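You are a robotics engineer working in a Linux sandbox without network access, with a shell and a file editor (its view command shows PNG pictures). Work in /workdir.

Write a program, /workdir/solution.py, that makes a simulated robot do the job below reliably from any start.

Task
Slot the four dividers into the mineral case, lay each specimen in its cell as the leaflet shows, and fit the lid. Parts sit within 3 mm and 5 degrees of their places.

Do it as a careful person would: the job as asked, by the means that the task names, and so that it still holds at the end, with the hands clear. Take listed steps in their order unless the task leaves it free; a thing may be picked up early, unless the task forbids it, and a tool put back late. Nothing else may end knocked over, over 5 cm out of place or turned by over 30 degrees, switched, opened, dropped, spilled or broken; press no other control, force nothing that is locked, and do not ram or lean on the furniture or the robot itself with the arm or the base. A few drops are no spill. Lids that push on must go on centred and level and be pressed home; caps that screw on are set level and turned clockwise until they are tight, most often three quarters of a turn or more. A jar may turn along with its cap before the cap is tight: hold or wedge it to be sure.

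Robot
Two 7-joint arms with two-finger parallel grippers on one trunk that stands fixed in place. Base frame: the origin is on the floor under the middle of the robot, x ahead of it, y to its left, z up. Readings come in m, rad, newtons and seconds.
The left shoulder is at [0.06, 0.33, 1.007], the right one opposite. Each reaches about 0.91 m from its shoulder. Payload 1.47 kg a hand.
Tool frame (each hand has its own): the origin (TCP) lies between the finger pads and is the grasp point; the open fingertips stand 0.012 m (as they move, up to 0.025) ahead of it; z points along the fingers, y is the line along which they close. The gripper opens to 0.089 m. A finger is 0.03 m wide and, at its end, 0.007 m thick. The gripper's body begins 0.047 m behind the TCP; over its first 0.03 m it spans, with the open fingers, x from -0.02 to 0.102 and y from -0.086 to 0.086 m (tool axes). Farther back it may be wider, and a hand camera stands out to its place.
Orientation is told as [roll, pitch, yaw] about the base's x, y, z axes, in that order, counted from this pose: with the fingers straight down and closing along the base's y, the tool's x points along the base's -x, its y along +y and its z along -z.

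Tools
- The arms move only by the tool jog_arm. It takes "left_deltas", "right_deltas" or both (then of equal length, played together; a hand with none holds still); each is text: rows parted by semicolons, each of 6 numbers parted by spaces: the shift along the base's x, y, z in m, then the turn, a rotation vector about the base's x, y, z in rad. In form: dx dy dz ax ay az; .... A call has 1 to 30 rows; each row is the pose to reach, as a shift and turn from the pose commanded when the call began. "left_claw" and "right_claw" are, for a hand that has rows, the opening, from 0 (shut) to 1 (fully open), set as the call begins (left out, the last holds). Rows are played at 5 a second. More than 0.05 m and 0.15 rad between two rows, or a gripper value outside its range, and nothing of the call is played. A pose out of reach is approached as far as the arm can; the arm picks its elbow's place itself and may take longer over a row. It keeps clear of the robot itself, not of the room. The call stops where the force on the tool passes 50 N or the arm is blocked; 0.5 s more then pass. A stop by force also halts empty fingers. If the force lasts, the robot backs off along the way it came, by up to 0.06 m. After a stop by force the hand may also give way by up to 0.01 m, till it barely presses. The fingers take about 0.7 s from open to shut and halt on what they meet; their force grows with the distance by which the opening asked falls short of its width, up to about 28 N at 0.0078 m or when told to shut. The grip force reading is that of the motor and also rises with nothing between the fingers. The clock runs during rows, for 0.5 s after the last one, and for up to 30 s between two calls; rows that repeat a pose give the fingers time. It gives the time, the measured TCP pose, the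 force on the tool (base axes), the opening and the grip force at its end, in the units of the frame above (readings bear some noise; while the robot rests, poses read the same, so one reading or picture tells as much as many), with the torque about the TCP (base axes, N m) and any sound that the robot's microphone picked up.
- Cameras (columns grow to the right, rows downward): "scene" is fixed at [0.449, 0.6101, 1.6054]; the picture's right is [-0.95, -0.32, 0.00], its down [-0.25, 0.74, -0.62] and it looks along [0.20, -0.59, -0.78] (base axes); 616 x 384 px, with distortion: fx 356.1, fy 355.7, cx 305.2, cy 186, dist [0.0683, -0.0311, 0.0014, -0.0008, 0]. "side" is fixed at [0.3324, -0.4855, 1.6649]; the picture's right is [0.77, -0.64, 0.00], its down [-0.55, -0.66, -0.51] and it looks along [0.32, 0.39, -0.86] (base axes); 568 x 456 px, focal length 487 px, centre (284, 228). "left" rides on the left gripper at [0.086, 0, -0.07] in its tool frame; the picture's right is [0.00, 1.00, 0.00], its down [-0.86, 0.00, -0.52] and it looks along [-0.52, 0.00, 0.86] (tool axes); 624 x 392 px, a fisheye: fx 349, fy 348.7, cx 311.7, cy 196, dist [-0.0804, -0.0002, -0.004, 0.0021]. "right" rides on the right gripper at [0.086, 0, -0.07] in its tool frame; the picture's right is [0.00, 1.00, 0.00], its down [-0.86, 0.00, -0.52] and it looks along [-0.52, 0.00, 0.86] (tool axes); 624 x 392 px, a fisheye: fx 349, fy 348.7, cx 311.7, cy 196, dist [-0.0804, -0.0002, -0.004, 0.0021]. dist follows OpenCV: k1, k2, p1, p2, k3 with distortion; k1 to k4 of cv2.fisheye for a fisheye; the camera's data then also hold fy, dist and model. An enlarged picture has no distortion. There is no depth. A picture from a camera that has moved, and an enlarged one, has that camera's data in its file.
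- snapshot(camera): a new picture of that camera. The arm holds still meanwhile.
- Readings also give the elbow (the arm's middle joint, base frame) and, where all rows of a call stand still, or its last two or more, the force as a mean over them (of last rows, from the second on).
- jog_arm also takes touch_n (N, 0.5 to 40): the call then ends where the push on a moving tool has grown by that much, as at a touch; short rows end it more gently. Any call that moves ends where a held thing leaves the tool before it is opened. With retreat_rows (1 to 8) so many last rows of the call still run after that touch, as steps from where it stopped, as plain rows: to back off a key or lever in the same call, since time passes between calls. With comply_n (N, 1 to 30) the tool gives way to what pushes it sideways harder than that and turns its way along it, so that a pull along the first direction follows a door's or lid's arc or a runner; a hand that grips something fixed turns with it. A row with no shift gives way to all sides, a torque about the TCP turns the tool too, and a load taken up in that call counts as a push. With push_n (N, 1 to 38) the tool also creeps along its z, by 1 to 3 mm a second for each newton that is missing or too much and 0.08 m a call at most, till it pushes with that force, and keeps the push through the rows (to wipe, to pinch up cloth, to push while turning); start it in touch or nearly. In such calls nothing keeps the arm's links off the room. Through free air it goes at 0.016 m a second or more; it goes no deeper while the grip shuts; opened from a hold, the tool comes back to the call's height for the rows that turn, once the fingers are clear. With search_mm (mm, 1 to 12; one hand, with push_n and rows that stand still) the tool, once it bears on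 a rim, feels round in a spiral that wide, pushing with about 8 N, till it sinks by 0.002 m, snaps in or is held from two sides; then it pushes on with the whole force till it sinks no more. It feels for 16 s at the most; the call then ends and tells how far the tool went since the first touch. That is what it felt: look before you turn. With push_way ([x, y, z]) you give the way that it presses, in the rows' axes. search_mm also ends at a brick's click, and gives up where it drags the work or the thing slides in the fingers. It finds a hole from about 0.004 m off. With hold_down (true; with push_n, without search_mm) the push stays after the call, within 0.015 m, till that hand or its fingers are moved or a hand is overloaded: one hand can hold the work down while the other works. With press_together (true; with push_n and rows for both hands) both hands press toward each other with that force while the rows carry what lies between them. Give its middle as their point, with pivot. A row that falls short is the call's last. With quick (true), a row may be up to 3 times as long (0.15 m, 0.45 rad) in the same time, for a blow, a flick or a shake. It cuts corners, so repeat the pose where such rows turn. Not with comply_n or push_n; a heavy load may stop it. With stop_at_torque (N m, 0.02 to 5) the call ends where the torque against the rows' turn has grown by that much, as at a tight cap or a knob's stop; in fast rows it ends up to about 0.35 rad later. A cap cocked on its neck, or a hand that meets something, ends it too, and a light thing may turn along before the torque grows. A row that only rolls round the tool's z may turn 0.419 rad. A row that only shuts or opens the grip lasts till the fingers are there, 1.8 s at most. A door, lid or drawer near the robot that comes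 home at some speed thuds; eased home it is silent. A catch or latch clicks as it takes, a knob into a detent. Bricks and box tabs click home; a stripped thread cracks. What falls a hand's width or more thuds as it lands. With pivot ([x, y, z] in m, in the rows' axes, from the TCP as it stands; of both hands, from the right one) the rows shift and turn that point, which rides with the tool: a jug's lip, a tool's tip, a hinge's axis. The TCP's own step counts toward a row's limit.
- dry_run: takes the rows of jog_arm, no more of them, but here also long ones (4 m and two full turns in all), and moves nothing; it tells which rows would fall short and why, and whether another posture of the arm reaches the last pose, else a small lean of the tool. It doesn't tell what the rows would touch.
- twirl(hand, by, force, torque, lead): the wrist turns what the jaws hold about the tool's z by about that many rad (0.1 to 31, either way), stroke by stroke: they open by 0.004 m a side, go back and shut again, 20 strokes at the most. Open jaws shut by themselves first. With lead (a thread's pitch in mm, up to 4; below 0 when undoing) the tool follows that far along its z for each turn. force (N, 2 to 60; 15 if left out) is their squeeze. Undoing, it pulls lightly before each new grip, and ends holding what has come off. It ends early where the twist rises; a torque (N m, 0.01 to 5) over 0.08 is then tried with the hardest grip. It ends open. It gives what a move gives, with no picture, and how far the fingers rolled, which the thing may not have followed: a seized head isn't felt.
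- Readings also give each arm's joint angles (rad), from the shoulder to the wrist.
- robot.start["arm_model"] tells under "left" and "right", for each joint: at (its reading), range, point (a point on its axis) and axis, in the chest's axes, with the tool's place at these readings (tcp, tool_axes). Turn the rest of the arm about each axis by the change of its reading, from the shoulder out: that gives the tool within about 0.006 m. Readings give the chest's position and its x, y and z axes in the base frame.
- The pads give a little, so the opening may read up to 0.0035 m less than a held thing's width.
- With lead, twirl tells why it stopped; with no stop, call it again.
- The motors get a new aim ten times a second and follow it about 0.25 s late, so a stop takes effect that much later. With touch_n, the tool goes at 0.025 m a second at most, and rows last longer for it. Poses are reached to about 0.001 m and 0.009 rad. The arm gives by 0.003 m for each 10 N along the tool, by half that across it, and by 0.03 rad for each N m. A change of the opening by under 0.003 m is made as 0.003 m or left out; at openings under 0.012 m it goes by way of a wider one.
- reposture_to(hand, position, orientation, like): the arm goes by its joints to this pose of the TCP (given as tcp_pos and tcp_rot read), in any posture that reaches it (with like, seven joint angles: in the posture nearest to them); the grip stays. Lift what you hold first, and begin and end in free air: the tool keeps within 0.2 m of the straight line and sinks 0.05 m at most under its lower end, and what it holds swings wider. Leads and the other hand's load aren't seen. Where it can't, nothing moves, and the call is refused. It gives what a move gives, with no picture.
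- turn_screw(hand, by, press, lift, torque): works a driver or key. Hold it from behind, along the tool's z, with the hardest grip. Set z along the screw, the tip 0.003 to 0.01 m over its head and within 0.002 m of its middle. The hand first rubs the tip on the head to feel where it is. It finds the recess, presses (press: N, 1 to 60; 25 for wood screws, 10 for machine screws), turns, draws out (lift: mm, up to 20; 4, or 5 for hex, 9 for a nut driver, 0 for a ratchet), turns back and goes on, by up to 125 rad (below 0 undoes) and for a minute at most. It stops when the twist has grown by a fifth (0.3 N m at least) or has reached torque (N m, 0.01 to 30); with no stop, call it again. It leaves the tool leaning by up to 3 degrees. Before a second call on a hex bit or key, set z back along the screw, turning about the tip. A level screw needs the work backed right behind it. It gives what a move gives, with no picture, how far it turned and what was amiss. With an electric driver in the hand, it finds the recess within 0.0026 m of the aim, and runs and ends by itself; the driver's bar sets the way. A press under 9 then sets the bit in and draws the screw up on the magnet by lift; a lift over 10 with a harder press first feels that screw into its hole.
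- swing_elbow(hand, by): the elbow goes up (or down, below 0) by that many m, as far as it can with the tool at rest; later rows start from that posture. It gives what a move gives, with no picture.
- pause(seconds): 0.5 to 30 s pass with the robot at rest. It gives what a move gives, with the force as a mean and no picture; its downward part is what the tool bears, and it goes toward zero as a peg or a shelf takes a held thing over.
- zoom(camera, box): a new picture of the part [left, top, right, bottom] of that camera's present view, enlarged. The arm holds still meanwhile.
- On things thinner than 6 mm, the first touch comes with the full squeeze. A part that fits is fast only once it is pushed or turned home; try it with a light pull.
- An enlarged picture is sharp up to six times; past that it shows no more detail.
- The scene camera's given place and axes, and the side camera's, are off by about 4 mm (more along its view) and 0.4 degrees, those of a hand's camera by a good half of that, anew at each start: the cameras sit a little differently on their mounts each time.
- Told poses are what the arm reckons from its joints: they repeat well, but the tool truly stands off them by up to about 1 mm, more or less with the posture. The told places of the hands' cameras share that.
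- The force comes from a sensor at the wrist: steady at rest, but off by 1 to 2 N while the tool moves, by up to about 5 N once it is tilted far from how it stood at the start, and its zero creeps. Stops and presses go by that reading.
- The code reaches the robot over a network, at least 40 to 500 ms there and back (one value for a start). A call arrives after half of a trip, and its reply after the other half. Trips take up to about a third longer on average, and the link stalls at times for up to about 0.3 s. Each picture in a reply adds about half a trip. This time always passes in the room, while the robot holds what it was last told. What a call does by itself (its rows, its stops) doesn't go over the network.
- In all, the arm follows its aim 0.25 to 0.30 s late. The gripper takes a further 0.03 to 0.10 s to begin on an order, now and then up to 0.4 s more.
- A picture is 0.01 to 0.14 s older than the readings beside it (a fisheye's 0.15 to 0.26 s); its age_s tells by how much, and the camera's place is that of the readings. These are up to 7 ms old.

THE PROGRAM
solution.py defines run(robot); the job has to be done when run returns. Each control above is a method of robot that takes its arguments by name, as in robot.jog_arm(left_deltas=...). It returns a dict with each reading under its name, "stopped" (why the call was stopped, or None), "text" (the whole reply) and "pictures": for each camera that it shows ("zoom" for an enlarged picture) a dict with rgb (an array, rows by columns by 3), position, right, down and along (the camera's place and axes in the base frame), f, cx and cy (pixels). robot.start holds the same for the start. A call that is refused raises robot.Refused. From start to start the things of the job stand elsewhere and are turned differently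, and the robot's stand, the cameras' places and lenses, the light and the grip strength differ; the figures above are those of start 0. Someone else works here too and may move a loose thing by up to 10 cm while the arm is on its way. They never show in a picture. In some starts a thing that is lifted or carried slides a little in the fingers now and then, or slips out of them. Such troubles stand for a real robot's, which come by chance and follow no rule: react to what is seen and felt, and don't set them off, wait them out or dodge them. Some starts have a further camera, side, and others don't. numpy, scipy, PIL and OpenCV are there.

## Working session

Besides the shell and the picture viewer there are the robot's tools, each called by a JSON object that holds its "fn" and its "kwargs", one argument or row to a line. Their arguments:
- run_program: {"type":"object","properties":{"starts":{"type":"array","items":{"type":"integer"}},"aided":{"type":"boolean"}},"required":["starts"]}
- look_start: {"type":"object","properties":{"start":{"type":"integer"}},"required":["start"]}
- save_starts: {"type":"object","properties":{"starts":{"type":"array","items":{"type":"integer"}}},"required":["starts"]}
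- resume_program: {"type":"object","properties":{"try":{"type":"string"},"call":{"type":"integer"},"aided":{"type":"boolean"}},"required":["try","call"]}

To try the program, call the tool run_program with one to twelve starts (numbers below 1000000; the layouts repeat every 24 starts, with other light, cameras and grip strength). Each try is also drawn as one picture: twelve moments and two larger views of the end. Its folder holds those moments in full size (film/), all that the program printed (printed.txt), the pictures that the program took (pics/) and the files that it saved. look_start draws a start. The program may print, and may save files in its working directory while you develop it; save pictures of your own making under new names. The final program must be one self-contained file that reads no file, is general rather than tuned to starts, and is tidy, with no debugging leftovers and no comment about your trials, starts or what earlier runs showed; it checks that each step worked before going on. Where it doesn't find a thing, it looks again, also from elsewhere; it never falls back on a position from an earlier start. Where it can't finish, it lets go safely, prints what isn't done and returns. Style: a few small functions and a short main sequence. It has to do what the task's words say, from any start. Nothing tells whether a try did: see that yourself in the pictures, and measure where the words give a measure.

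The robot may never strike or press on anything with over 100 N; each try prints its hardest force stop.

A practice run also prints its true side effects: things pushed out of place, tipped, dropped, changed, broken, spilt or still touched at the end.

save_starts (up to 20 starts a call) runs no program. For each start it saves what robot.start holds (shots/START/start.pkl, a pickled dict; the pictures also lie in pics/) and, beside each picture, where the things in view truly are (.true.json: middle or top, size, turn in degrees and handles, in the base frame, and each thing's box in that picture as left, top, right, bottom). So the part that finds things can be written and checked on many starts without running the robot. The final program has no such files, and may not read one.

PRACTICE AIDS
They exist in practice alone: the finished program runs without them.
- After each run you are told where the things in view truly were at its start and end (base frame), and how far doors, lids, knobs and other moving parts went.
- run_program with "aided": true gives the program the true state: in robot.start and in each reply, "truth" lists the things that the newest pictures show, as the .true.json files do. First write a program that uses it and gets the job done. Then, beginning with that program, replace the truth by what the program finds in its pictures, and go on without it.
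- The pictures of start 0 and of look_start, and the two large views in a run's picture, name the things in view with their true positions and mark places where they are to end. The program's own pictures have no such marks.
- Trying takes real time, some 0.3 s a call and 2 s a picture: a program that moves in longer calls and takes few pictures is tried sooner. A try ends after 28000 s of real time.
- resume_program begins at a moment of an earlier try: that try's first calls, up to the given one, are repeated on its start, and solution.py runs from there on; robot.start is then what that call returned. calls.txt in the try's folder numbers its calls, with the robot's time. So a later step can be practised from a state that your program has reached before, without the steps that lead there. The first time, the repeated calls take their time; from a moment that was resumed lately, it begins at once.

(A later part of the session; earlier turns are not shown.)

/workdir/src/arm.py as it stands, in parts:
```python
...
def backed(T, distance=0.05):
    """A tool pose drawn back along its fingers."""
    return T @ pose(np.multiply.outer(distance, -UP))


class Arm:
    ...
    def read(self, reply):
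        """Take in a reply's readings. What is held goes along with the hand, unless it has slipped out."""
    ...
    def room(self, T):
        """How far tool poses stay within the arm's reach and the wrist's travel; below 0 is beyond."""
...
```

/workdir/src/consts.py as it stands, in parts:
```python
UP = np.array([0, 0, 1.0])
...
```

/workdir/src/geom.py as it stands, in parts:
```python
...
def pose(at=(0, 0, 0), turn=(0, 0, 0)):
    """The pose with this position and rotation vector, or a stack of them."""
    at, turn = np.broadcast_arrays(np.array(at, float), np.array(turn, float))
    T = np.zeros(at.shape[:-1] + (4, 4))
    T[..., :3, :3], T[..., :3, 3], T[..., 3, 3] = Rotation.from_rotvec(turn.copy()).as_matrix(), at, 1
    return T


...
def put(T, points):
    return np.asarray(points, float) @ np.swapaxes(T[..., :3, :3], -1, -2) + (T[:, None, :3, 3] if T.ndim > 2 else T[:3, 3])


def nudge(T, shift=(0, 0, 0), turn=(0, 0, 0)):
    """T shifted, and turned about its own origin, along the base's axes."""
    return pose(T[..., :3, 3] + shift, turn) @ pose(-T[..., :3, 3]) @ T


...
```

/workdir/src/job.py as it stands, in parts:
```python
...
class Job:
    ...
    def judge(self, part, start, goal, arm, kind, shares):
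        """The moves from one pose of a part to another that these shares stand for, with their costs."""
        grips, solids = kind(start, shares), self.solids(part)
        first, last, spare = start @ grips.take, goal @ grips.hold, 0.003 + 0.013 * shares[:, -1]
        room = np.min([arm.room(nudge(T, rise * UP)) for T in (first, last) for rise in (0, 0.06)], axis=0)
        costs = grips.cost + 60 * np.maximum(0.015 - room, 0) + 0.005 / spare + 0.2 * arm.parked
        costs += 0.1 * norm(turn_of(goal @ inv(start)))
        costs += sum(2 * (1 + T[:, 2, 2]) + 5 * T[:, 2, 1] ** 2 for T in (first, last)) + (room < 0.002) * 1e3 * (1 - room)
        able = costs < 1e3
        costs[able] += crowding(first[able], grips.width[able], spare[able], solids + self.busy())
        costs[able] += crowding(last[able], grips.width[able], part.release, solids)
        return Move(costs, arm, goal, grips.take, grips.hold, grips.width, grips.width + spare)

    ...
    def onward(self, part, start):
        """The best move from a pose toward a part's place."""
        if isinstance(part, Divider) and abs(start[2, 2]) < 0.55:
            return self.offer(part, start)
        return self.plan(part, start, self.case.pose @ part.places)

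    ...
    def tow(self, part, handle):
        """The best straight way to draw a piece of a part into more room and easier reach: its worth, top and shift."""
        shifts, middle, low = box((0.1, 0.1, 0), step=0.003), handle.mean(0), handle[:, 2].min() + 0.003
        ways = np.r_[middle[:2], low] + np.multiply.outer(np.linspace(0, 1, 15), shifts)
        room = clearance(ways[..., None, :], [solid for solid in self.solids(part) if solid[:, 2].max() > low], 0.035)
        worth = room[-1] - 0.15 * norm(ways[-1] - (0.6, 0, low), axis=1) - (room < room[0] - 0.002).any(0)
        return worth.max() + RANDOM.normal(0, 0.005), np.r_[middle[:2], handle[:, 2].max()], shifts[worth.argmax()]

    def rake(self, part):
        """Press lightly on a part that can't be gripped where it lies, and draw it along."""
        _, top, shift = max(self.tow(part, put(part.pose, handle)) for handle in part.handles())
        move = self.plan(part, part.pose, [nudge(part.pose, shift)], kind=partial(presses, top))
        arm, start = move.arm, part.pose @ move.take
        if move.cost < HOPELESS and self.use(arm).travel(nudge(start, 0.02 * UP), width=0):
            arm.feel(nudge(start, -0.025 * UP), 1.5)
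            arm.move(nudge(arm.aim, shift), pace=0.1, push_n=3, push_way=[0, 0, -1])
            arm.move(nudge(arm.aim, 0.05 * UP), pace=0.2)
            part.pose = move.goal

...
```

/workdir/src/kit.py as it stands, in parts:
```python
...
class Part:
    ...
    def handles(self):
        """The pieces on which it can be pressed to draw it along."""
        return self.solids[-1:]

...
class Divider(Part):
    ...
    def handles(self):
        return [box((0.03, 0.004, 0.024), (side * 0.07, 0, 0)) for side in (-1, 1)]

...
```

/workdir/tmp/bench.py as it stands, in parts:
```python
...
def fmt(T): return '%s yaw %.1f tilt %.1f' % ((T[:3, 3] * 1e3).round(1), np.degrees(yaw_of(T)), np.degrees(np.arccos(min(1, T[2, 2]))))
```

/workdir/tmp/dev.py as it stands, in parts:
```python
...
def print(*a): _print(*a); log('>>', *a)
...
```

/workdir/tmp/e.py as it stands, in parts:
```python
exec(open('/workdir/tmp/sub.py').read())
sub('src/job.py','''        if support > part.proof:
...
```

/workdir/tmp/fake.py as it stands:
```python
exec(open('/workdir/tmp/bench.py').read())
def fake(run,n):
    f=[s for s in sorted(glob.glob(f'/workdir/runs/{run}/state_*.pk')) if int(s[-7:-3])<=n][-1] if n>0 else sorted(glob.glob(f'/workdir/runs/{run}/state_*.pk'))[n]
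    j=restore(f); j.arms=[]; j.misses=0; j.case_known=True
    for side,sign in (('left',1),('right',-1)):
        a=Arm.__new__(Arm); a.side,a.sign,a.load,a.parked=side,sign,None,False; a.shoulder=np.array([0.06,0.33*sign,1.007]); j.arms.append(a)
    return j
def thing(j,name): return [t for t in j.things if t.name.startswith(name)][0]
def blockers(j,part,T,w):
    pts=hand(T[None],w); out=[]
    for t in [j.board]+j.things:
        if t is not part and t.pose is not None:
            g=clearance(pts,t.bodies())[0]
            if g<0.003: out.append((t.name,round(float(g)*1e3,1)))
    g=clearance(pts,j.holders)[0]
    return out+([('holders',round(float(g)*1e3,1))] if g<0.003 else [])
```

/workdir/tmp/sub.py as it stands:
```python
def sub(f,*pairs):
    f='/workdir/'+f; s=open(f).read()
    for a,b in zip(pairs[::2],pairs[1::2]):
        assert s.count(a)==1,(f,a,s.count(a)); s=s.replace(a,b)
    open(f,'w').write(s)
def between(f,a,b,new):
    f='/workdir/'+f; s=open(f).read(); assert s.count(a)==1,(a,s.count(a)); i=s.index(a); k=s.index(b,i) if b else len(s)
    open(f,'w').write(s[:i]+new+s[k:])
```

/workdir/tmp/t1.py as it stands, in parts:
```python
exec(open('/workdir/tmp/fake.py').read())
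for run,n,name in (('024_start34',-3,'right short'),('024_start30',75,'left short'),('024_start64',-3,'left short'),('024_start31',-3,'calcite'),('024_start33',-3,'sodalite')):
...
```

```bash
cd /workdir && grep -E "^(MEASURE|ROUTE|RAKE|TAKE|INSTALL|CARRY)" runs/028_start31/log.txt runs/029_start33/log.txt -h | cut -c1-220 | head -70; grep -n -B8 "^RAKE" runs/025_start30/log.txt | cut -c1-260 | head -60
```

```text
MEASURE calcite True [619.9 -95.9 766. ] yaw -131.5 tilt 170.2 TRUE [0.619, -0.096, 0.765] yaw 243.0 tilt 170 off [ 0.4 16.4 -1. ] mm [150.3  90.6 -13.7] deg (1s)
ROUTE calcite right seat cost 1162.7 w 36.6+13.6 take [0.71 0.64 0.9 ] hold [3.03 1.85 0.24] (238s)
RAKE calcite [ 616.9 -107.6  766. ] yaw -131.5 tilt 170.2 (11s)
MEASURE calcite True [ 617.9 -104.5  765.8] yaw -137.5 tilt 170.1 TRUE [0.617, -0.104, 0.765] yaw 243.0 tilt 170 off [-1.4  8.1 -1.2] mm [150.7  90.6 -14.2] deg (1s)
ROUTE calcite right REST [ 0.554 -0.217  0.759] cost 7.5 w 31.2+3.9 take [ 0.24 -0.12  0.26] hold [ 1.2   0.23 -0.13] (67s)
TAKE calcite True width 31.2 (31.2) (0s)
CARRY calcite off [ -66.  -105.    -8.7] mm [ 76.  120.4  -0.1] deg (1s)
MEASURE calcite True [ 559.2 -219.8  757.9] yaw -86.4 tilt 169.9 TRUE [0.559, -0.22, 0.757] yaw -63.0 tilt 170  (2s)
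ROUTE calcite right REST [ 0.554 -0.217  0.763] cost 4.8 w 36.1+13.0 take [ 2.41 -0.74  0.75] hold [ 2.96  0.28 -0.04] (2s)
TAKE calcite True width 35.5 (36.1) (0s)
CARRY calcite off [ -65.9 -104.4   -5. ] mm [30.6 90.  -0.4] deg (1s)
MEASURE calcite True [ 553.6 -216.3  762.1] yaw 1.7 tilt 94.5 TRUE [0.553, -0.217, 0.762] yaw -19.0 tilt 95  (1s)
ROUTE calcite right REST [0.553 0.223 0.763] cost 2.3 w 34.9+15.9 take [ 2.8  -0.84  0.28] hold [ 2.78  0.31 -0.09] (4s)
TAKE calcite False width 50.5 (34.9) (0s)
CARRY calcite off [ -65.8 -103.6   -4.9] mm [29.7 89.7  1.2] deg (0s)
MEASURE calcite True [ 553.4 -216.3  762.1] yaw 1.8 tilt 94.5 TRUE [0.553, -0.217, 0.762] yaw -19.0 tilt 95  (1s)
ROUTE calcite right REST [0.553 0.223 0.763] cost 2.1 w 35.0+13.0 take [ 2.81 -0.82  0.31] hold [ 2.8   0.32 -0.07] (4s)
TAKE calcite False width 48.5 (35.0) (0s)
CARRY calcite off [ -66.  -103.6   -4.9] mm [29.7 89.7  1.3] deg (0s)
MEASURE calcite True [ 553.6 -216.2  762.2] yaw 1.9 tilt 94.4 TRUE [0.553, -0.217, 0.762] yaw -19.0 tilt 95  (1s)
ROUTE calcite right REST [ 0.554 -0.217  0.764] cost 5.7 w 34.8+7.2 take [ 2.8  -0.77  0.13] hold [ 2.71  0.37 -0.24] (3s)
TAKE calcite False width 42.0 (34.8) (0s)
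CARRY calcite off [ -65.8 -103.5   -4.8] mm [29.7 89.6  1.4] deg (0s)
MEASURE calcite True [ 553.5 -216.3  762.2] yaw 1.9 tilt 94.5 TRUE [0.553, -0.217, 0.762] yaw -19.0 tilt 95  (1s)
ROUTE calcite right REST [ 0.554 -0.217  0.764] cost 3.1 w 35.7+14.2 take [ 2.91 -0.86  0.24] hold [ 2.86  0.29 -0.13] (4s)
TAKE calcite False width 49.5 (35.7) (0s)
CARRY calcite off [ -66.  -103.6   -4.8] mm [29.8 89.6  1.4] deg (0s)
MEASURE calcite True [ 553.5 -216.4  762.4] yaw 1.8 tilt 94.4 TRUE [0.553, -0.217, 0.762] yaw -19.0 tilt 95  (1s)
ROUTE calcite right REST [0.553 0.223 0.763] cost 2.1 w 36.7+15.0 take [-0.15 -0.15  0.19] hold [-0.1   0.99 -0.18] (4s)
TAKE calcite True width 36.7 (36.7) (0s)
CARRY calcite off [-65.3 336.1  -4.6] mm [ 8.4 24.1  0.3] deg (1s)
MEASURE calcite True [545.6 225.8 758.7] yaw -0.4 tilt 0.2 TRUE [0.546, 0.226, 0.759] yaw -1.0 tilt 0  (2s)
ROUTE calcite left seat cost 3.2 w 31.7+12.1 take [ 0.75  0.02 -0.08] hold [ 0.76  0.01 -0.08] (7s)
TAKE calcite True width 31.5 (31.7) (0s)
CARRY calcite off [-0.2 -0.3 -0.3] mm [ 0.1 -0.1 -0.3] deg (4s)
MEASURE calcite True [ 618.6 -112.1  766.8] yaw 0.3 tilt 0.2 TRUE [0.619, -0.113, 0.767] yaw 0.0 tilt 0 off [-0.1 -0.6 -0.2] mm [ 0.2  0.  -0. ] deg (1s)
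INSTALL calcite True call 160 t 2561 (363s)
MEASURE sodalite True [682.6  57.4 766.5] yaw 16.7 tilt 168.9 TRUE [0.683, 0.057, 0.765] yaw -58.0 tilt 169 off [  6.4 -66.   -0.5] mm [ 82.7 147.4   2.4] deg (1s)
ROUTE sodalite left REST [ 0.553 -0.188  0.763] cost 11.4 w 29.4+3.7 take [-2.4   0.16 -0.01] hold [-2.31 -0.12 -0.96] (93s)
TAKE sodalite True width 29.3 (29.4) (0s)
CARRY sodalite off [-122.7 -312.3   -4.9] mm [ 62.8 127.8 -73.8] deg (1s)
MEASURE sodalite True [ 552.1 -188.6  762.2] yaw -138.2 tilt 120.8 TRUE [0.552, -0.189, 0.761] yaw -69.0 tilt 122  (1s)
ROUTE sodalite right REST [ 0.553 -0.108  0.763] cost 2.9 w 32.8+12.1 take [ 2.24 -0.37  0.64] hold [-2.4   0.16  0.34] (2s)
TAKE sodalite True width 32.4 (32.8) (0s)
CARRY sodalite off [-122.  -231.6   -5.8] mm [-1.4 74.1  0.1] deg (1s)
MEASURE sodalite True [ 553.5 -109.3  762.3] yaw 1.4 tilt 75.5 TRUE [0.555, -0.109, 0.762] yaw 0.0 tilt 76  (1s)
ROUTE sodalite right REST [ 0.553 -0.108  0.763] cost 2.6 w 34.3+7.4 take [ 2.78 -0.61 -0.07] hold [ 2.72  0.26 -0.09] (16s)
TAKE sodalite False width 41.7 (34.3) (0s)
CARRY sodalite off [-122.4 -233.    -4.7] mm [ 2.1 75.4  1.3] deg (0s)
MEASURE sodalite True [ 553.3 -109.1  762.1] yaw 1.5 tilt 75.4 TRUE [0.555, -0.109, 0.762] yaw 0.0 tilt 76  (1s)
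ROUTE sodalite right REST [ 0.553 -0.108  0.759] cost 10.4 w 33.9+7.4 take [-0.25 -0.26 -0.39] hold [-0.56  0.96 -0.53] (10s)
TAKE sodalite True width 33.5 (33.9) (0s)
CARRY sodalite off [-122.2 -231.1   -9.3] mm [-0.5  0.2 -0.1] deg (1s)
MEASURE sodalite True [ 553.  -107.2  758.2] yaw -0.4 tilt 0.6 TRUE [0.554, -0.107, 0.759] yaw 0.0 tilt 0  (1s)
ROUTE sodalite left seat cost 2.8 w 33.7+10.1 take [-0.61 -0.01  0.06] hold [-0.61 -0.02  0.05] (6s)
TAKE sodalite True width 33.5 (33.7) (0s)
CARRY sodalite off [-0.2  0.1 -0.7] mm [-0.1 -0.3  0.1] deg (3s)
MEASURE sodalite True [676.6 122.9 766.4] yaw -0.5 tilt 1.0 TRUE [0.677, 0.123, 0.767] yaw 0.0 tilt 0 off [-0.2  0.1 -0.6] mm [-0.4 -0.9 -0.3] deg (1s)
INSTALL sodalite True call 108 t 1638 (139s)
9-  best left short divider [ 824.1 -213.1  753. ] yaw -90.1 tilt 78.1 support 0.89 d [-0.  0.  0.] [0. 0. 0.] (0s)
10-MEASURE left short divider True [ 824.1 -213.1  753. ] yaw -90.1 tilt 78.1 TRUE [0.825, -0.214, 0.754] yaw 0.0 tilt 68  (2s)
11-ROUTE left short divider right REST [0.637 0.    0.87 ] cost 1095.0 w 24.0+15.7 take [-1.57 -0.12  0.  ] hold [-3.14 -0.    0.79] (1s)
12-   c10 t631 r 41 [ 0.8306 -0.1423  0.8055] [0.   0.37 0.02] err [ 0.4 -0.   0. ] [-1. -0.  5.] F [-1.1, 0.0, 0.6] w 0.0 19.5 q [ 0.3  1.2 -0.1  0.8  0.   0.8  0.3]   
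13-   c11 t636 r 38 [ 0.8306 -0.1423  0.7605] [0.   0.37 0.02] err [ 0.4  0.1 23.4] [-1. -0.  5.] F [-0.5, 0.3, 1.1] w 0.0 19.6 q [ 0.3  1.2 -0.1  0.8  0.   0.8  0.3] {'touch_n': 1.5} SHORT ["stopped in row 21 (right hand): the force on the tool changed by as 
14-  feel 2N left 23.4 (0s)
15-   c12 t640 r 20 [ 0.819  -0.0922  0.7837] [0.   0.37 0.02] err [ 0.1  0.  -4.3] [-1. -0.  3.] F [-1.0, 0.3, 0.5] w 0.0 18.7 q [ 0.4  1.2 -0.1  0.8  0.   0.8  0.3] {'push_n': 3, 'push_way': [0, 0, -1]}  
16-   c13 t643 r 10 [ 0.8191 -0.0922  0.8294] [0.01 0.37 0.02] err [-0.1  0.2 -0.1] [-0.  0.  0.] F [-1.3, 0.2, 1.0] w 0.0 19.6 q [ 0.4  1.2 -0.1  0.8  0.   0.9  0.3]   
17:RAKE left short divider [ 812.3 -163.1  753. ] yaw -90.1 tilt 78.1 (4s)
--
25-  best left short divider [ 830.2 -195.7  750.8] yaw -88.6 tilt 90.2 support 0.98 d [ 0. -0. -0.] [0. 0. 0.] (0s)
26-MEASURE left short divider True [ 830.2 -195.7  750.8] yaw -88.6 tilt 90.2 TRUE [0.83, -0.196, 0.75] yaw 1.0 tilt 90  (2s)
27-ROUTE left short divider right REST [0.637 0.    0.87 ] cost 1043.8 w 24.0+11.5 take [1.6  0.09 0.01] hold [-0.    0.    0.79] (1s)
28-   c22 t679 r 40 [ 0.8332 -0.1234  0.801 ] [0.18 0.37 0.1 ] err [0.2 0.6 0.2] [-1.  0.  3.] F [-1.2, 0.4, 0.6] w 0.0 22.6 q [ 0.3  1.2 -0.   0.8  0.1  0.8  0.1]   
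29-   c23 t683 r 38 [ 0.8332 -0.1234  0.756 ] [0.18 0.37 0.1 ] err [-0.2  0.1 24. ] [-1.  0.  3.] F [-1.0, 0.7, 1.4] w 0.0 23.3 q [ 0.3  1.2 -0.   0.8  0.1  0.8  0.1] {'touch_n': 1.5} SHORT ["stopped in row 19 (right hand): the force on the tool changed by as 
30-  feel 2N left 24.0 (0s)
31-   c24 t688 r 20 [ 0.8155 -0.0733  0.7802] [0.18 0.37 0.1 ] err [-0.1 -0.6 -2.2] [-1.  0.  2.] F [-1.3, 0.5, 0.8] w 0.0 22.8 q [ 0.4  1.2 -0.1  0.8  0.   0.7  0.1] {'push_n': 3, 'push_way': [0, 0, -1]}  
32-   c25 t690 r 10 [ 0.8155 -0.0734  0.8297] [0.18 0.37 0.1 ] err [ 0.1 -0.4 -1.7] [-1.  0.  1.] F [-1.2, 0.9, 1.1] w 0.0 23.0 q [ 0.4  1.1 -0.1  0.8  0.   0.8  0.1]   
33:RAKE left short divider [ 812.6 -145.7  750.8] yaw -88.6 tilt 90.2 (4s)
--
41-  best left short divider [ 830.3 -170.   750.6] yaw -86.2 tilt 90.2 support 0.97 d [-0.  0.  0.] [ 0. -0. -0.] (0s)
42-MEASURE left short divider True [ 830.3 -170.   750.6] yaw -86.2 tilt 90.2 TRUE [0.83, -0.17, 0.75] yaw 4.0 tilt 90  (2s)
43-ROUTE left short divider right REST [0.637 0.    0.87 ] cost 1049.4 w 24.0+16.0 take [-1.51  0.09  0.01] hold [3.14 0.   0.79] (1s)
44-   c34 t725 r 39 [ 0.8293 -0.0984  0.8008] [0.27 0.39 0.12] err [ 0.1  0.3 -0.6] [ 0. -2.  2.] F [-1.0, 0.1, 1.2] w 0.0 22.1 q [ 0.3  1.2 -0.   0.8  0.1  0.7  0. ]   
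45-   c35 t730 r 37 [ 0.8293 -0.0984  0.7558] [0.27 0.39 0.12] err [ 0.1  0.2 24.1] [ 0. -2.  2.] F [-1.3, 0.5, 1.6] w 0.0 22.7 q [ 0.3  1.2 -0.   0.8  0.1  0.7 -0. ] {'touch_n': 1.5} SHORT ["stopped in row 19 (right hand): the force on the tool changed by as 
46-  feel 2N left 24.1 (0s)
47-   c36 t734 r 20 [ 0.8147 -0.0483  0.7796] [0.27 0.39 0.12] err [-0.2 -0.1  0.4] [-1. -1.  2.] F [-0.5, -0.1, 2.6] w 0.0 22.5 q [ 0.4  1.2 -0.1  0.8  0.   0.7  0.1] {'push_n': 3, 'push_way': [0, 0, -1]}  
48-   c37 t737 r 10 [ 0.8146 -0.0483  0.8297] [0.27 0.39 0.12] err [ 0.2  0.3 -0.1] [ 0. -1.  1.] F [-1.0, 0.2, 1.3] w 0.0 23.4 q [ 0.4  1.2 -0.1  0.8  0.   0.8  0.1]   
49:RAKE left short divider [ 815.6 -120.   750.6] yaw -86.2 tilt 90.2 (3s)
--
57-  best left short divider [ 827.9 -135.3  750.7] yaw -83.6 tilt 90.3 support 0.97 d [-0.  0.  0.] [0. 0. 0.] (0s)
58-MEASURE left short divider True [ 827.9 -135.3  750.7] yaw -83.6 tilt 90.3 TRUE [0.828, -0.136, 0.75] yaw 6.0 tilt 90  (2s)
59-ROUTE left short divider right REST [0.637 0.    0.87 ] cost 1055.1 w 24.0+14.4 take [1.68 0.09 0.01] hold [ 0.   -0.    0.79] (1s)
60-   c46 t772 r 39 [ 0.8228 -0.066   0.8012] [0.4  0.43 0.15] err [ 0.2  0.6 -0.1] [-2.  1.  3.] F [-0.7, 0.6, 1.3] w 0.0 22.9 q [ 0.4  1.2 -0.   0.9  0.   0.6 -0.1]   
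61-   c47 t777 r 38 [ 0.8228 -0.066   0.7562] [0.4  0.43 0.15] err [ 0.1  0.6 24. ] [-2.  1.  3.] F [-0.6, 0.3, 1.5] w 0.0 22.8 q [ 0.4  1.2 -0.   0.9  0.   0.6 -0.1] {'touch_n': 1.5} SHORT ["stopped in row 20 (right hand): the force on the tool changed by as 
62-  feel 2N left 24.0 (0s)
63-   c48 t782 r 20 [ 0.814  -0.0158  0.7804] [0.41 0.43 0.15] err [ 0.4 -0.  -0.1] [-3. -0.  1.] F [-0.8, -0.4, 4.2] w 0.0 22.5 q [ 0.4  1.3 -0.1  0.7  0.   0.7 -0. ] {'push_n': 3, 'push_way': [0, 0, -1]}  
64-   c49 t784 r 10 [ 0.8141 -0.0158  0.8304] [0.41 0.43 0.15] err [-0.   0.4 -0.2] [-1.  0.  2.] F [-1.1, 0.2, 1.0] w 0.0 22.8 q [ 0.4  1.2 -0.1  0.7  0.   0.8 -0. ]   
65:RAKE left short divider [819.1 -85.3 750.7] yaw -83.6 tilt 90.3 (4s)
--
73-  best left short divider [ 824.4 -101.7  750.4] yaw -83.5 tilt 90.4 support 0.97 d [0. 0. 0.] [-0. -0. -0.] (0s)
74-MEASURE left short divider True [ 824.4 -101.7  750.4] yaw -83.5 tilt 90.4 TRUE [0.825, -0.102, 0.75] yaw 6.0 tilt 90  (2s)
75-ROUTE left short divider right REST [0.637 0.    0.87 ] cost 1056.9 w 24.0+16.0 take [1.69 0.09 0.04] hold [-0.01  0.03  0.79] (1s)
76-   c58 t822 r 16 [ 0.8175 -0.0317  0.801 ] [0.38 0.43 0.2 ] err [ 0.1 -0.1  0.4] [2. 3. 1.] F [-1.1, 0.4, 1.0] w 0.0 19.0 q [ 0.4  1.2  0.   0.8  0.   0.6 -0. ]   
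77-   c59 t826 r 38 [ 0.8175 -0.0317  0.756 ] [0.38 0.43 0.2 ] err [ 0.9 -0.1 24.2] [2. 3. 1.] F [-1.1, 0.5, 1.6] w 0.0 19.3 q [ 0.4  1.2  0.   0.8  0.   0.6 -0. ] {'touch_n': 1.5} SHORT ["stopped in row 19 (right hand): the force on the tool changed by as muc
78-  feel 2N left 24.3 (0s)
79-   c60 t829 r 13 [0.8118 0.0006 0.7803] [0.38 0.43 0.2 ] err [-0.  -0.5  0.1] [1. 2. 1.] F [-1.7, -0.2, 3.0] w 0.0 19.9 q [0.4 1.3 0.  0.7 0.  0.7 0. ] {'push_n': 3, 'push_way': [0, 0, -1]}  
80-   c61 t832 r 10 [0.8118 0.0005 0.8303] [0.38 0.43 0.2 ] err [ 0.1 -0.1 -0.6] [1. 2. 0.] F [-1.1, 0.5, 1.4] w 0.0 20.0 q [0.4 1.2 0.  0.7 0.  0.7 0. ]   
81:RAKE left short divider [818.5 -69.4 750.4] yaw -83.5 tilt 90.4 (5s)
--
89-  best left short divider [822.3 -80.1 750.6] yaw -83.4 tilt 90.3 support 0.97 d [ 0. -0.  0.] [ 0. -0. -0.] (0s)
90-MEASURE left short divider True [822.3 -80.1 750.6] yaw -83.4 tilt 90.3 TRUE [0.822, -0.08, 0.75] yaw 7.0 tilt 90  (2s)
91-ROUTE left short divider left REST [0.637 0.    0.87 ] cost 1056.6 w 24.0+16.0 take [-1.47  0.14 -0.39] hold [ 0.17  0.44 -0.74] (1s)
92-   c70 t868 r 41 [ 0.8345 -0.1483  0.8007] [0.29 0.38 0.1 ] err [-0.3  0.1  0. ] [-4.  2. -1.] F [-0.4, 0.5, 1.2] w 0.0 19.6 q [ 0.2  1.1 -0.   0.9  0.   0.7 -0.1]   
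93-   c71 t873 r 38 [ 0.8345 -0.1483  0.7557] [0.29 0.38 0.1 ] err [-0.3  0.  24.4] [-5.  4. -2.] F [-0.8, 0.5, 1.5] w 0.0 18.9 q [ 0.2  1.2 -0.   0.9  0.   0.7 -0.1] {'touch_n': 1.5} SHORT ["stopped in row 19 (right hand): the force on the tool changed by as 
94-  feel 2N left 24.4 (0s)
95-   c72 t878 r 19 [ 0.8315 -0.0983  0.78  ] [0.29 0.38 0.1 ] err [-0.5  0.  -0.2] [-3.  1. -1.] F [-0.6, 0.0, 3.1] w 0.0 18.9 q [ 0.3  1.3 -0.   0.7  0.   0.8  0. ] {'push_n': 3, 'push_way': [0, 0, -1]}  
96-   c73 t880 r 10 [ 0.8313 -0.0983  0.83  ] [0.29 0.38 0.1 ] err [ 0.1 -0.2 -1. ] [-2.  0. -1.] F [-1.0, 0.4, 1.3] w 0.0 19.6 q [ 0.3  1.2 -0.   0.7  0.   0.8  0. ]   
97:RAKE left short divider [819.3 -30.1 750.6] yaw -83.4 tilt 90.3 (4s)
--
```

```bash
cd /workdir && grep -B7 "^TAKE.*False" runs/028_start31/log.txt runs/029_start33/log.txt -h | cut -c1-300 | head -60; cat tmp/show.py; cat tmp/bench.py
```

```text
  fit calcite [ 553.6 -216.3  762.1] yaw 1.7 tilt 94.5 support 0.74 (0s)
  fit calcite [ 553.6 -216.3  762.1] yaw 1.7 tilt 94.5 support 0.75 (0s)
MEASURE calcite True [ 553.6 -216.3  762.1] yaw 1.7 tilt 94.5 TRUE [0.553, -0.217, 0.762] yaw -19.0 tilt 95  (1s)
ROUTE calcite right REST [0.553 0.223 0.763] cost 2.3 w 34.9+15.9 take [ 2.8  -0.84  0.28] hold [ 2.78  0.31 -0.09] (4s)
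   c62 t2220 r 77 [ 0.6001 -0.2327  0.811 ] [ 2.8  -0.84  0.28] err [-6.6  1.6 48.6] [-384.   25. -321.] F [0.4, 0.6, -2.1] w 0.0505 0.0 q [-0.1  1.3  0.7  0.4 -0.3  2.2 -2. ]  SHORT ['right hand out of reach, approached as far as the arm can: row 30 (row 30: the arm is stretched; short by 0.002 m a
   c63 t2221 r 52 [ 0.48 -0.71  1.03] [-0.7  0.   0. ] err [ 111.2  478.1 -145.4] [1115. -279. 2792.] F [-0.2, 0.4, -2.1] w 0.0505 0.1 q [-0.1  1.3  0.7  0.3 -0.3  2.3 -2. ]  SHORT ['right hand out of reach, approached as far as the arm can: row 2 (row 2: the arm is stretched; short by 0.021 m and 0
   c66 t2235 r 59 [ 0.6001 -0.2327  0.811 ] [ 2.8  -0.84  0.28] err [-10.6 -40.9  63.8] [-240.   -2. -205.] F [0.5, 0.7, -2.2] w 0.0505 0.0 q [-0.1  1.3  0.6  0.3 -0.2  2.3 -2.3]  SHORT ['right hand out of reach, approached as far as the arm can: row 16 (row 16: the arm is stretched; short by 0.004 
TAKE calcite False width 50.5 (34.9) (0s)
--
  fit calcite [ 553.4 -216.3  762.1] yaw 1.8 tilt 94.5 support 0.76 (0s)
  fit calcite [ 553.4 -216.3  762.1] yaw 1.8 tilt 94.5 support 0.76 (0s)
MEASURE calcite True [ 553.4 -216.3  762.1] yaw 1.8 tilt 94.5 TRUE [0.553, -0.217, 0.762] yaw -19.0 tilt 95  (1s)
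ROUTE calcite right REST [0.553 0.223 0.763] cost 2.1 w 35.0+13.0 take [ 2.81 -0.82  0.31] hold [ 2.8   0.32 -0.07] (4s)
   c77 t2276 r 78 [ 0.5994 -0.2345  0.8111] [ 2.81 -0.82  0.31] err [-6.2  1.5 48.6] [-349.   49. -297.] F [0.5, 0.5, -2.0] w 0.0485 0.1 q [-0.1  1.3  0.7  0.4 -0.2  2.2 -2.1]  SHORT ['right hand out of reach, approached as far as the arm can: row 2 (row 2: the arm is stretched; short by 0.003 m and
   c78 t2278 r 53 [ 0.48 -0.71  1.03] [-0.7  0.   0. ] err [ 111.6  476.4 -155.3] [1142. -361. 2819.] F [0.5, 0.8, -2.6] w 0.0485 0.1 q [-0.1  1.3  0.7  0.4 -0.2  2.2 -2.1]  SHORT ['right hand out of reach, approached as far as the arm can: row 2 (row 2: the arm is stretched; short by 0.031 m and 0.
   c81 t2292 r 59 [ 0.5994 -0.2345  0.8111] [ 2.81 -0.82  0.31] err [ -9.6 -34.7  61.5] [-203.   11. -174.] F [0.7, 0.6, -1.9] w 0.0485 0.0 q [-0.1  1.3  0.5  0.5 -0.1  2.2 -2.4]  SHORT ['right hand out of reach, approached as far as the arm can: row 17 (row 17: the arm is stretched; short by 0.005 
TAKE calcite False width 48.5 (35.0) (0s)
--
  fit calcite [ 553.6 -216.2  762.2] yaw 1.9 tilt 94.4 support 0.76 (0s)
  fit calcite [ 553.6 -216.2  762.2] yaw 1.9 tilt 94.4 support 0.76 (0s)
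MEASURE calcite True [ 553.6 -216.2  762.2] yaw 1.9 tilt 94.4 TRUE [0.553, -0.217, 0.762] yaw -19.0 tilt 95  (1s)
ROUTE calcite right REST [ 0.554 -0.217  0.764] cost 5.7 w 34.8+7.2 take [ 2.8  -0.77  0.13] hold [ 2.71  0.37 -0.24] (3s)
   c91 t2332 r 76 [ 0.5994 -0.2235  0.8161] [ 2.8  -0.77  0.13] err [-5.   0.2 43.3] [-238.  -14. -240.] F [0.3, 0.5, -1.7] w 0.042 0.0 q [-0.   1.3  0.7  0.4 -0.3  2.2 -2.2]  SHORT ['right hand out of reach, approached as far as the arm can: row 2 (row 2: the arm is stretched; short by 0.002 m and 
   c92 t2333 r 53 [ 0.48 -0.71  1.03] [-0.7  0.   0. ] err [ 112.1  486.4 -156.1] [-1092.   186. -2912.] F [0.1, 0.8, -2.4] w 0.042 0.1 q [-0.   1.2  0.5  0.5 -0.2  2.2 -2.2]  SHORT ['right hand out of reach, approached as far as the arm can: row 2 (row 2: the arm is stretched; short by 0.031 m and 
   c95 t2348 r 58 [ 0.5994 -0.2235  0.8161] [ 2.8  -0.77  0.13] err [ -6.5 -22.7  51.5] [-120.  -20. -121.] F [0.6, 0.4, -1.9] w 0.042 0.0 q [-0.   1.3  0.5  0.4 -0.2  2.2 -2.4]  SHORT ['right hand out of reach, approached as far as the arm can: row 18 (row 18: the arm is stretched; short by 0.004 m
TAKE calcite False width 42.0 (34.8) (0s)
--
  fit calcite [ 553.5 -216.3  762.2] yaw 1.9 tilt 94.5 support 0.75 (0s)
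  fit calcite [ 553.5 -216.3  762.2] yaw 1.9 tilt 94.5 support 0.75 (0s)
MEASURE calcite True [ 553.5 -216.3  762.2] yaw 1.9 tilt 94.5 TRUE [0.553, -0.217, 0.762] yaw -19.0 tilt 95  (1s)
ROUTE calcite right REST [ 0.554 -0.217  0.764] cost 3.1 w 35.7+14.2 take [ 2.91 -0.86  0.24] hold [ 2.86  0.29 -0.13] (4s)
   c104 t2387 r 78 [ 0.6022 -0.2305  0.8097] [ 2.91 -0.86  0.24] err [-9.9  1.4 49.5] [-472.    8. -408.] F [0.7, 0.3, -1.9] w 0.0495 0.1 q [-0.1  1.3  0.6  0.4 -0.2  2.2 -2. ]  SHORT ['right hand out of reach, approached as far as the arm can: row 29 (row 29: the arm is stretched; short by 0.004 m 
   c105 t2389 r 52 [ 0.48 -0.71  1.03] [-0.7  0.   0. ] err [ 109.6  481.  -145.5] [1111. -210. 2789.] F [0.5, 0.5, -2.2] w 0.0495 0.0 q [-0.   1.2  0.4  0.4 -0.1  2.2 -2. ]  SHORT ['right hand out of reach, approached as far as the arm can: row 2 (row 2: the arm is stretched; short by 0.021 m and 0
   c108 t2403 r 61 [ 0.6022 -0.2305  0.8097] [ 2.91 -0.86  0.24] err [-15.  -50.8  67.9] [-299.  -16. -262.] F [0.7, 0.3, -1.3] w 0.0495 0.0 q [-0.1  1.3  0.6  0.3 -0.2  2.3 -2.3]  SHORT ['right hand out of reach, approached as far as the arm can: row 17 (row 17: the arm is stretched; short by 0.009
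TAKE calcite False width 49.5 (35.7) (0s)
--
  fit sodalite [ 553.5 -109.3  762.3] yaw 1.4 tilt 75.5 support 0.69 (0s)
  fit sodalite [ 553.5 -109.3  762.3] yaw 1.4 tilt 75.5 support 0.69 (0s)
MEASURE sodalite True [ 553.5 -109.3  762.3] yaw 1.4 tilt 75.5 TRUE [0.555, -0.109, 0.762] yaw 0.0 tilt 76  (1s)
ROUTE sodalite right REST [ 0.553 -0.108  0.763] cost 2.6 w 34.3+7.4 take [ 2.78 -0.61 -0.07] hold [ 2.72  0.26 -0.09] (16s)
   c53 t1473 r 11 [ 0.5862 -0.1008  0.8255] [ 2.78 -0.61 -0.07] err [-2.9 -1.8 25.9] [  0. -11.  -7.] F [0.6, -0.2, -1.6] w 0.0417 0.0 q [ 0.3  1.3  0.5  0.4 -0.2  2.1 -2.3]  SHORT ['right hand out of reach, approached as far as the arm can: row 9 (row 9: the arm is stretched; short by 0.009 m and 0
   c54 t1474 r 55 [ 0.48 -0.71  1.03] [-0.7  0.   0. ] err [ 101.   607.1 -162.4] [ -851.    47. -2695.] F [0.6, -0.3, -1.2] w 0.0417 0.1 q [ 0.3  1.2  0.5  0.4 -0.2  2.1 -2.3]  SHORT ['right hand out of reach, approached as far as the arm can: row 2 (row 2: the arm is stretched; short by 0.035 m an
   c57 t1488 r 56 [ 0.5862 -0.1008  0.8255] [ 2.78 -0.61 -0.07] err [-3.2 -9.9 36.6] [-26. -13. -40.] F [0.5, -0.1, -1.1] w 0.0417 0.1 q [ 0.2  1.2  0.3  0.5 -0.1  2.  -2.3]  SHORT ['right hand out of reach, approached as far as the arm can: row 20 (row 20: the arm is stretched; short by 0.006 m and
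TAKE sodalite False width 41.7 (34.3) (0s)
import sys
exec(open('/workdir/tmp/lib.py').read())
run=sys.argv[1]; cols=int(sys.argv[2]); sc=float(sys.argv[3]); ims=[]
for a in sys.argv[4:]:
    r=run
    if ':' in a: r,a=a.split(':')
    lo,hi=(a.split('-')*2)[:2]
    for k in range(int(lo),int(hi)+1):
        for f in glob.glob(f'/workdir/runs/{r}/{k:03d}_*.pkl'): ims.append(label(bgr(load(f)),os.path.basename(f)[:-4]))
grid(ims,cols,'/workdir/tmp/v1.png',sc)
exec(open('/workdir/tmp/lib.py').read()); exec(open('/workdir/src/job.py').read())
import re
class FakeJob(Job):
    def __init__(self):
        self.board, self.case, self.lid = Board(), Case(), Lid()
        self.dividers = [Divider("far long divider", 0.207, (0.03, 0), np.pi / 2), Divider("near long divider", 0.207, (-0.03, 0), np.pi / 2),
                         Divider("left short divider", 0.183, (0, 0.034), 0), Divider("right short divider", 0.183, (0, -0.034), 0)]
        self.specimens = [Specimen(name, self.case) for name in SPECIMENS]
        self.things = [self.case, self.lid, *self.dividers, *self.specimens]
def restore(f):
    st=pickle.load(open(f,'rb')); j=FakeJob()
    for t in j.things+[j.board]: t.pose=st[t.name]
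    j.holders=st['holders']; j.seated={t:inv(j.case.pose)@t.pose for t in j.things if t.name in st["seated"]}; j.st=st; j.anchor=j.case.pose; j.done=set(j.seated)
    return j
def truths(t,part):
    t=t.get('things',[]) if isinstance(t,dict) else (t or [])
    key='mineral' if part.name=='case' else part.name.split(' ',1)[-1]
    return [x for x in t if key in x['name']]
def cases(run,kind):
    """(job, part, views, truth) for every measure of that kind in a run"""
    files=sorted(glob.glob(f'/workdir/runs/{run}/*.pkl'),key=lambda f:int(os.path.basename(f).split('_')[0]))
    states=sorted(glob.glob(f'/workdir/runs/{run}/state_*.pk')); i=0
    while i<len(files):
        n,_,tag=os.path.basename(files[i])[:-4].partition('_')
        if not tag.startswith('meas_'): i+=1; continue
        group=files[i:i+3]; i+=3
        st=[s for s in states if int(s[-7:-3])>=int(n)+2]
        if not st: break
        end=int(st[0][-7:-3])
        if run>='015': i+=end-int(n)-2
        elif i<len(files) and files[i].split('/')[-1][4:]==files[i-1].split('/')[-1][4:] and int(n) not in (153,165): i+=1
        j=restore(st[0]); part=[t for t in j.things if t.name.replace(' ','')[:8]==tag[5:]][0]
        if not isinstance(part,kind): continue
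        views=[load(f) for f in group]
        c=truths(views[-1].raw['truth'],part)
        tr=min(c,key=lambda x:norm(np.array(x['centre'])-part.pose[:3,3])) if c else None
        yield j,part,views,tr,int(n)
def fmt(T): return '%s yaw %.1f tilt %.1f' % ((T[:3, 3] * 1e3).round(1), np.degrees(yaw_of(T)), np.degrees(np.arccos(min(1, T[2, 2]))))
```

```bash
cd /workdir && head -12 runs/025_start30/log.txt | cut -c1-200; head -5 runs/025_start30/calls.txt | cut -c1-200; grep -n -i "resum" runs/025_start30/* -I | head -3; grep -E "^(MEASURE left short|RAKE)" -B3 runs/024_start30/log.txt | grep -E "c[0-9]+ |MEASURE" | cut -c1-120 | head -20; grep -E " t(5[6-9][0-9]|6[01][0-9]) " runs/024_start30/log.txt | cut -c1-140
```

```text
   c1 t598 l 3 [0.48 0.71 1.03] [0.7 0.  0. ] err [0. 0. 0.] [ 0.  0. -3.] F [0.0, -0.3, 0.4] w 0.0888 0.0 q [-0.4  0.3 -0.4  1.5  0.1  1.4 -0.1]   
   c2 t600 r 5 [ 0.8249 -0.2945  0.8906] [-0.36  0.3   0.42] err [-0.1 -0.2 -0. ] [ 1. -1. -1.] F [-0.7, 0.1, 1.1] w 0.0888 0.1 q [-0.1  1.   0.1  0.9  0.4  1.   0.1]   
   c3 look 1 meas_leftshor
   c4 t605 r 22 [ 0.8067 -0.1507  0.8989] [ 0.43  0.41 -0.28] err [ 0.4  0.  -0.1] [ 5. -2.  0.] F [-0.6, 0.2, 0.7] w 0.0888 0.0 q [ 0.4  1.  -0.2  0.9 -0.3  1.   0. ]   
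   c5 look 2 meas_leftshor
   c7 t615 r 38 [ 0.7556 -0.2341  0.8957] [2.55 0.19 0.33] err [-0.1 -0.1  0.1] [-5. -0.  0.] F [-0.8, 0.3, 0.3] w 0.0888 0.1 q [-0.3  0.8  0.6  1.3 -0.1  0.9 -2.4]   
   c8 look 3 meas_leftshor
  best left short divider [ 824.1 -213.1  753. ] yaw -90.1 tilt 78.1 support 0.89 d [-0.4  0.3  0.1] [-0.  -0.1  0. ] (0s)
  best left short divider [ 824.1 -213.1  753. ] yaw -90.1 tilt 78.1 support 0.89 d [-0.  0.  0.] [0. 0. 0.] (0s)
MEASURE left short divider True [ 824.1 -213.1  753. ] yaw -90.1 tilt 78.1 TRUE [0.825, -0.214, 0.754] yaw 0.0 tilt 68  (2s)
ROUTE left short divider right REST [0.637 0.    0.87 ] cost 1095.0 w 24.0+15.7 take [-1.57 -0.12  0.  ] hold [-3.14 -0.    0.79] (1s)
   c10 t631 r 41 [ 0.8306 -0.1423  0.8055] [0.   0.37 0.02] err [ 0.4 -0.   0. ] [-1. -0.  5.] F [-1.1, 0.0, 0.6] w 0.0 19.5 q [ 0.3  1.2 -0.1  0.8  0.   0.8  0.3]   
1 6.7 s jog_arm
2 8.0 s jog_arm
3 14.7 s jog_arm
4 19.1 s jog_arm
5 19.2 s zoom
runs/025_start30/solution.py:1448:def resumed(robot):
runs/025_start30/solution.py:1459:    job = resumed(robot)
   c161 look 56 meas_leftshor
MEASURE left short divider True [ 810.  -209.6  760.6] yaw -89.9 tilt 0.2 TRUE [0.81, -0.21, 0.76] yaw 0.0 tilt 0  (3s)
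   c178 look 60 meas_leftshor
MEASURE left short divider True [ 824.5 -213.4  752.9] yaw -90.2 tilt 78.0 TRUE [0.825, -0.214, 0.754] yaw 0.0 tilt 68  
   c182 t615 r 2 [ 0.8172 -0.2158  0.7804] [0.3  0.24 0.08] err [-0.1  0.4 -2.3] [1. 0. 3.] F [-1.1, 0.1, 0.8] w 0.0 19.
   c183 t618 r 10 [ 0.8053 -0.2197  0.8282] [0.3  0.24 0.08] err [-0.4  0.2 -0.7] [-1. -0.  1.] F [-0.7, 0.2, 0.4] w 0.0
   c191 look 63 meas_leftshor
MEASURE left short divider True [ 828.2 -213.2  750.7] yaw -90.1 tilt 90.2 TRUE [0.828, -0.214, 0.75] yaw 0.0 tilt 90  (
   c195 t665 r 9 [ 0.8393 -0.2157  0.778 ] [0.26 0.32 0.08] err [-0.1 -0.1  1.2] [ 2.  0. -4.] F [-2.5, 0.2, 3.3] w 0.0 
   c196 t667 r 10 [ 0.8236 -0.2199  0.8256] [0.26 0.32 0.08] err [0.1 0.1 0.4] [ 2. -2. -3.] F [-1.1, 0.6, 0.8] w 0.0 22
   c204 look 66 meas_leftshor
MEASURE left short divider True [ 846.4 -213.1  746.8] yaw -90.2 tilt 68.9 TRUE [0.847, -0.214, 0.747] yaw 0.0 tilt 59  
   c207 t712 r 2 [ 0.8354 -0.2139  0.778 ] [-0.03  0.33  0.03] err [ 0.5  0.5 -0.2] [-0. -1. -4.] F [-1.0, 0.5, 1.8] w 0
   c208 t715 r 10 [ 0.8192 -0.215   0.8252] [-0.03  0.33  0.02] err [ 0.1  0.1 -1.4] [-0.  0. -3.] F [-0.8, 0.5, 1.0] w 
   c215 look 69 meas_leftshor
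MEASURE left short divider True [ 848.5 -213.   746. ] yaw -90.6 tilt 74.3 TRUE [0.849, -0.214, 0.747] yaw -1.0 tilt 65 
   c220 t761 r 2 [ 0.8384 -0.2148  0.7762] [0.12 0.33 0.06] err [-0.6 -0.   1.6] [-2.  1.  0.] F [-1.0, 0.3, 2.4] w 0.0 
   c221 t764 r 10 [ 0.8221 -0.2178  0.8238] [0.12 0.33 0.06] err [-1.1  0.5  0.3] [6. 1. 1.] F [-1.1, 0.5, 1.1] w 0.0 22
   c228 look 72 meas_leftshor
MEASURE left short divider True [ 849.7 -213.5  745.6] yaw -90.9 tilt 77.0 TRUE [0.85, -0.214, 0.747] yaw -1.0 tilt 67  
   c165 t560 r 2 [ 0.7982 -0.2262  0.8196] [1.6  0.17 0.25] err [0.3 0.1 0.5] [ 2.  1. -1.] F [-0.9, 0.5, 0.7] w 0.0196 0.0 q [-0.1  1.1  0.
   c166 t563 r 15 [ 0.805  -0.2162  0.7815] [1.6  0.17 0.25] err [-0.1 -0.1 -0.3] [ 2.  1. -1.] F [-0.6, 0.4, 0.7] w 0.0196 0.0 q [-0.1  1.2
   c167 t565 r 2 [ 0.805  -0.2162  0.7814] [1.6  0.17 0.25] err [ 0.  -0.1  0.1] [ 3.  3. -3.] F [0.5, 0.9, 1.2] w 0.0039 25.8 q [-0.1  1.2 
   c168 t567 r 14 [ 0.7458 -0.0832  0.8364] [0.9  0.26 0.16] err [  54.  -121.4   -0.5] [-63. -52. 627.] F [-0.5, 0.3, 0.4] w 0.0 22.3 q [-0
   c169 t568 r 2 [ 0.8002 -0.2054  0.8363] [1.54 0.18 0.25] err [-0.4  0.8 -0.3] [-4. -1.  2.] F [-0.8, 0.6, 0.6] w 0.014 0.2 q [-0.   1.   
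   c170 t571 r 11 [ 0.7357 -0.0603  0.8384] [0.9  0.26 0.16] err [-0.4  0.9  0.1] [-6.  4.  1.] F [-0.8, 0.4, 0.4] w 0.0 22.7 q [ 0.3  0.8  
   c171 t572 r 2 [ 0.7356 -0.0601  0.8384] [0.9  0.26 0.16] err [-0.4  0.7 -0.1] [-4.  4.  1.] F [-0.6, 0.2, 0.5] w 0.0 22.9 q [ 0.3  0.8  0
   c172 t580 r 27 [ 0.7344 -0.214   0.911 ] [2.65 0.18 0.26] err [ 0.4  0.  -0.2] [3. 1. 0.] F [-1.0, 0.3, 0.4] w 0.0888 0.1 q [-0.3  0.7  0
   c175 t588 r 34 [ 0.7932 -0.1503  0.9199] [ 0.63  0.33 -0.13] err [ 0.1 -0.1  0.1] [-2.  1.  2.] F [-0.9, 0.3, 0.6] w 0.0888 0.1 q [ 0.3  
   c177 t594 r 23 [ 0.8111 -0.276   0.9075] [-0.4   0.25  0.4 ] err [-0.1 -0.  -0.2] [-1.  1. -1.] F [-1.0, 0.2, 0.8] w 0.0888 0.1 q [-0.1  
   c179 t606 r 17 [ 0.8077 -0.2191  0.819 ] [0.3  0.24 0.08] err [-0.3  0.1 -0.3] [-1. -2.  2.] F [-1.3, 0.3, 1.0] w 0.0 19.4 q [ 0.1  1.   
   c181 t614 r 33 [ 0.8172 -0.2159  0.7803] [0.3  0.24 0.08] err [0.  0.6 0.2] [-0. -3.  2.] F [-1.3, 0.3, 1.0] w 0.0 19.8 q [ 0.1  1.2  0. 
   c182 t615 r 2 [ 0.8172 -0.2158  0.7804] [0.3  0.24 0.08] err [-0.1  0.4 -2.3] [1. 0. 3.] F [-1.1, 0.1, 0.8] w 0.0 19.6 q [ 0.1  1.2  0.  
   c183 t618 r 10 [ 0.8053 -0.2197  0.8282] [0.3  0.24 0.08] err [-0.4  0.2 -0.7] [-1. -0.  1.] F [-0.7, 0.2, 0.4] w 0.0 20.0 q [ 0.1  1.   grep: runs/025_start30/film: Is a directory
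grep: runs/025_start30/pics: Is a directory
```

```bash
cd /workdir && cp -r src old/src8 && python3 - <<'E'
exec(open('/workdir/tmp/sub.py').read())
sub('src/job.py','''        room = np.min([arm.room(nudge(T, rise * UP)) for T in (first, last) for rise in (0, 0.06)], axis=0)
''','''        room = np.min([arm.room(nudge(backed(T, back), rise * UP))
                       for T in (first, last) for back, rise in ((0, 0), (0, 0.06), (0.05, 0.04))], axis=0)
''','''        worth = room[-1] - 0.15 * norm(ways[-1] - (0.6, 0, low), axis=1) - (room < room[0] - 0.002).any(0)
''','''        span = np.min([norm((ways[-1] - arm.shoulder)[:, :2], axis=1) for arm in self.arms], axis=0)
        worth = room[-1] - 0.3 * abs(span - 0.6) - (room < room[0] - 0.002).any(0)
''','pace=0.1, push_n=3,','pace=0.1, push_n=6,')
E
cat > tmp/t2.py <<'E'
exec(open('/workdir/tmp/fake.py').read())
j=fake('025_start30',10); p=thing(j,'left short'); print(fmt(p.pose), j.case.pose[:3,3], [h.mean(0).round(3) for h in j.holders])
for k in range(6):
    r=[j.tow(p,put(p.pose,h)) for h in p.handles()]; print([(round(a,4),b.round(3),c.round(3)) for a,b,c in r])
for dy,yaw in product((0,-0.03,-0.06,-0.09),(0,-0.15,-0.3,-0.45)):
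    T=nudge(p.pose,(0,dy,0),yaw*UP); print(dy,yaw,round(j.onward(p,T).cost,1))
E
python3 tmp/t2.py
```

```text
[ 830.3 -170.   750.6] yaw -86.2 tilt 90.2 [0.67524897 0.0560945  0.748     ] [array([0.59 , 0.394, 0.752]), array([0.59 , 0.243, 0.752]), array([0.55 , 0.396, 0.752]), array([0.55 , 0.245, 0.752]), array([ 0.812, -0.146,  0.752]), array([ 0.812, -0.273,  0.752]), array([ 0.77 , -0.144,  0.752]), array([ 0.77 , -0.271,  0.752])]
[(-0.0194, array([ 0.826, -0.1  ,  0.753]), array([-0.018,  0.003,  0.   ])), (-0.0125, array([ 0.835, -0.24 ,  0.753]), array([-0.026,  0.018,  0.   ]))]
[(-0.0168, array([ 0.826, -0.1  ,  0.753]), array([-0.018,  0.003,  0.   ])), (-0.0113, array([ 0.835, -0.24 ,  0.753]), array([-0.026,  0.018,  0.   ]))]
[(-0.0227, array([ 0.826, -0.1  ,  0.753]), array([-0.018,  0.003,  0.   ])), (-0.01, array([ 0.835, -0.24 ,  0.753]), array([-0.026,  0.018,  0.   ]))]
[(-0.0135, array([ 0.826, -0.1  ,  0.753]), array([-0.018,  0.003,  0.   ])), (-0.0071, array([ 0.835, -0.24 ,  0.753]), array([-0.026,  0.018,  0.   ]))]
[(-0.0236, array([ 0.826, -0.1  ,  0.753]), array([-0.018,  0.003,  0.   ])), (-0.0182, array([ 0.835, -0.24 ,  0.753]), array([-0.026,  0.018,  0.   ]))]
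[(-0.0232, array([ 0.826, -0.1  ,  0.753]), array([-0.018,  0.003,  0.   ])), (-0.0116, array([ 0.835, -0.24 ,  0.753]), array([-0.026,  0.018,  0.   ]))]
0 0 1049.2
0 -0.15 1031.5
0 -0.3 1012.7
0 -0.45 18.7
-0.03 0 1046.1
-0.03 -0.15 1031.6
-0.03 -0.3 1011.9
-0.03 -0.45 133.0
-0.06 0 1043.6
-0.06 -0.15 1031.9
-0.06 -0.3 1012.2
-0.06 -0.45 18.1
-0.09 0 1042.3
-0.09 -0.15 1032.4
-0.09 -0.3 1013.6
-0.09 -0.45 17.2
```

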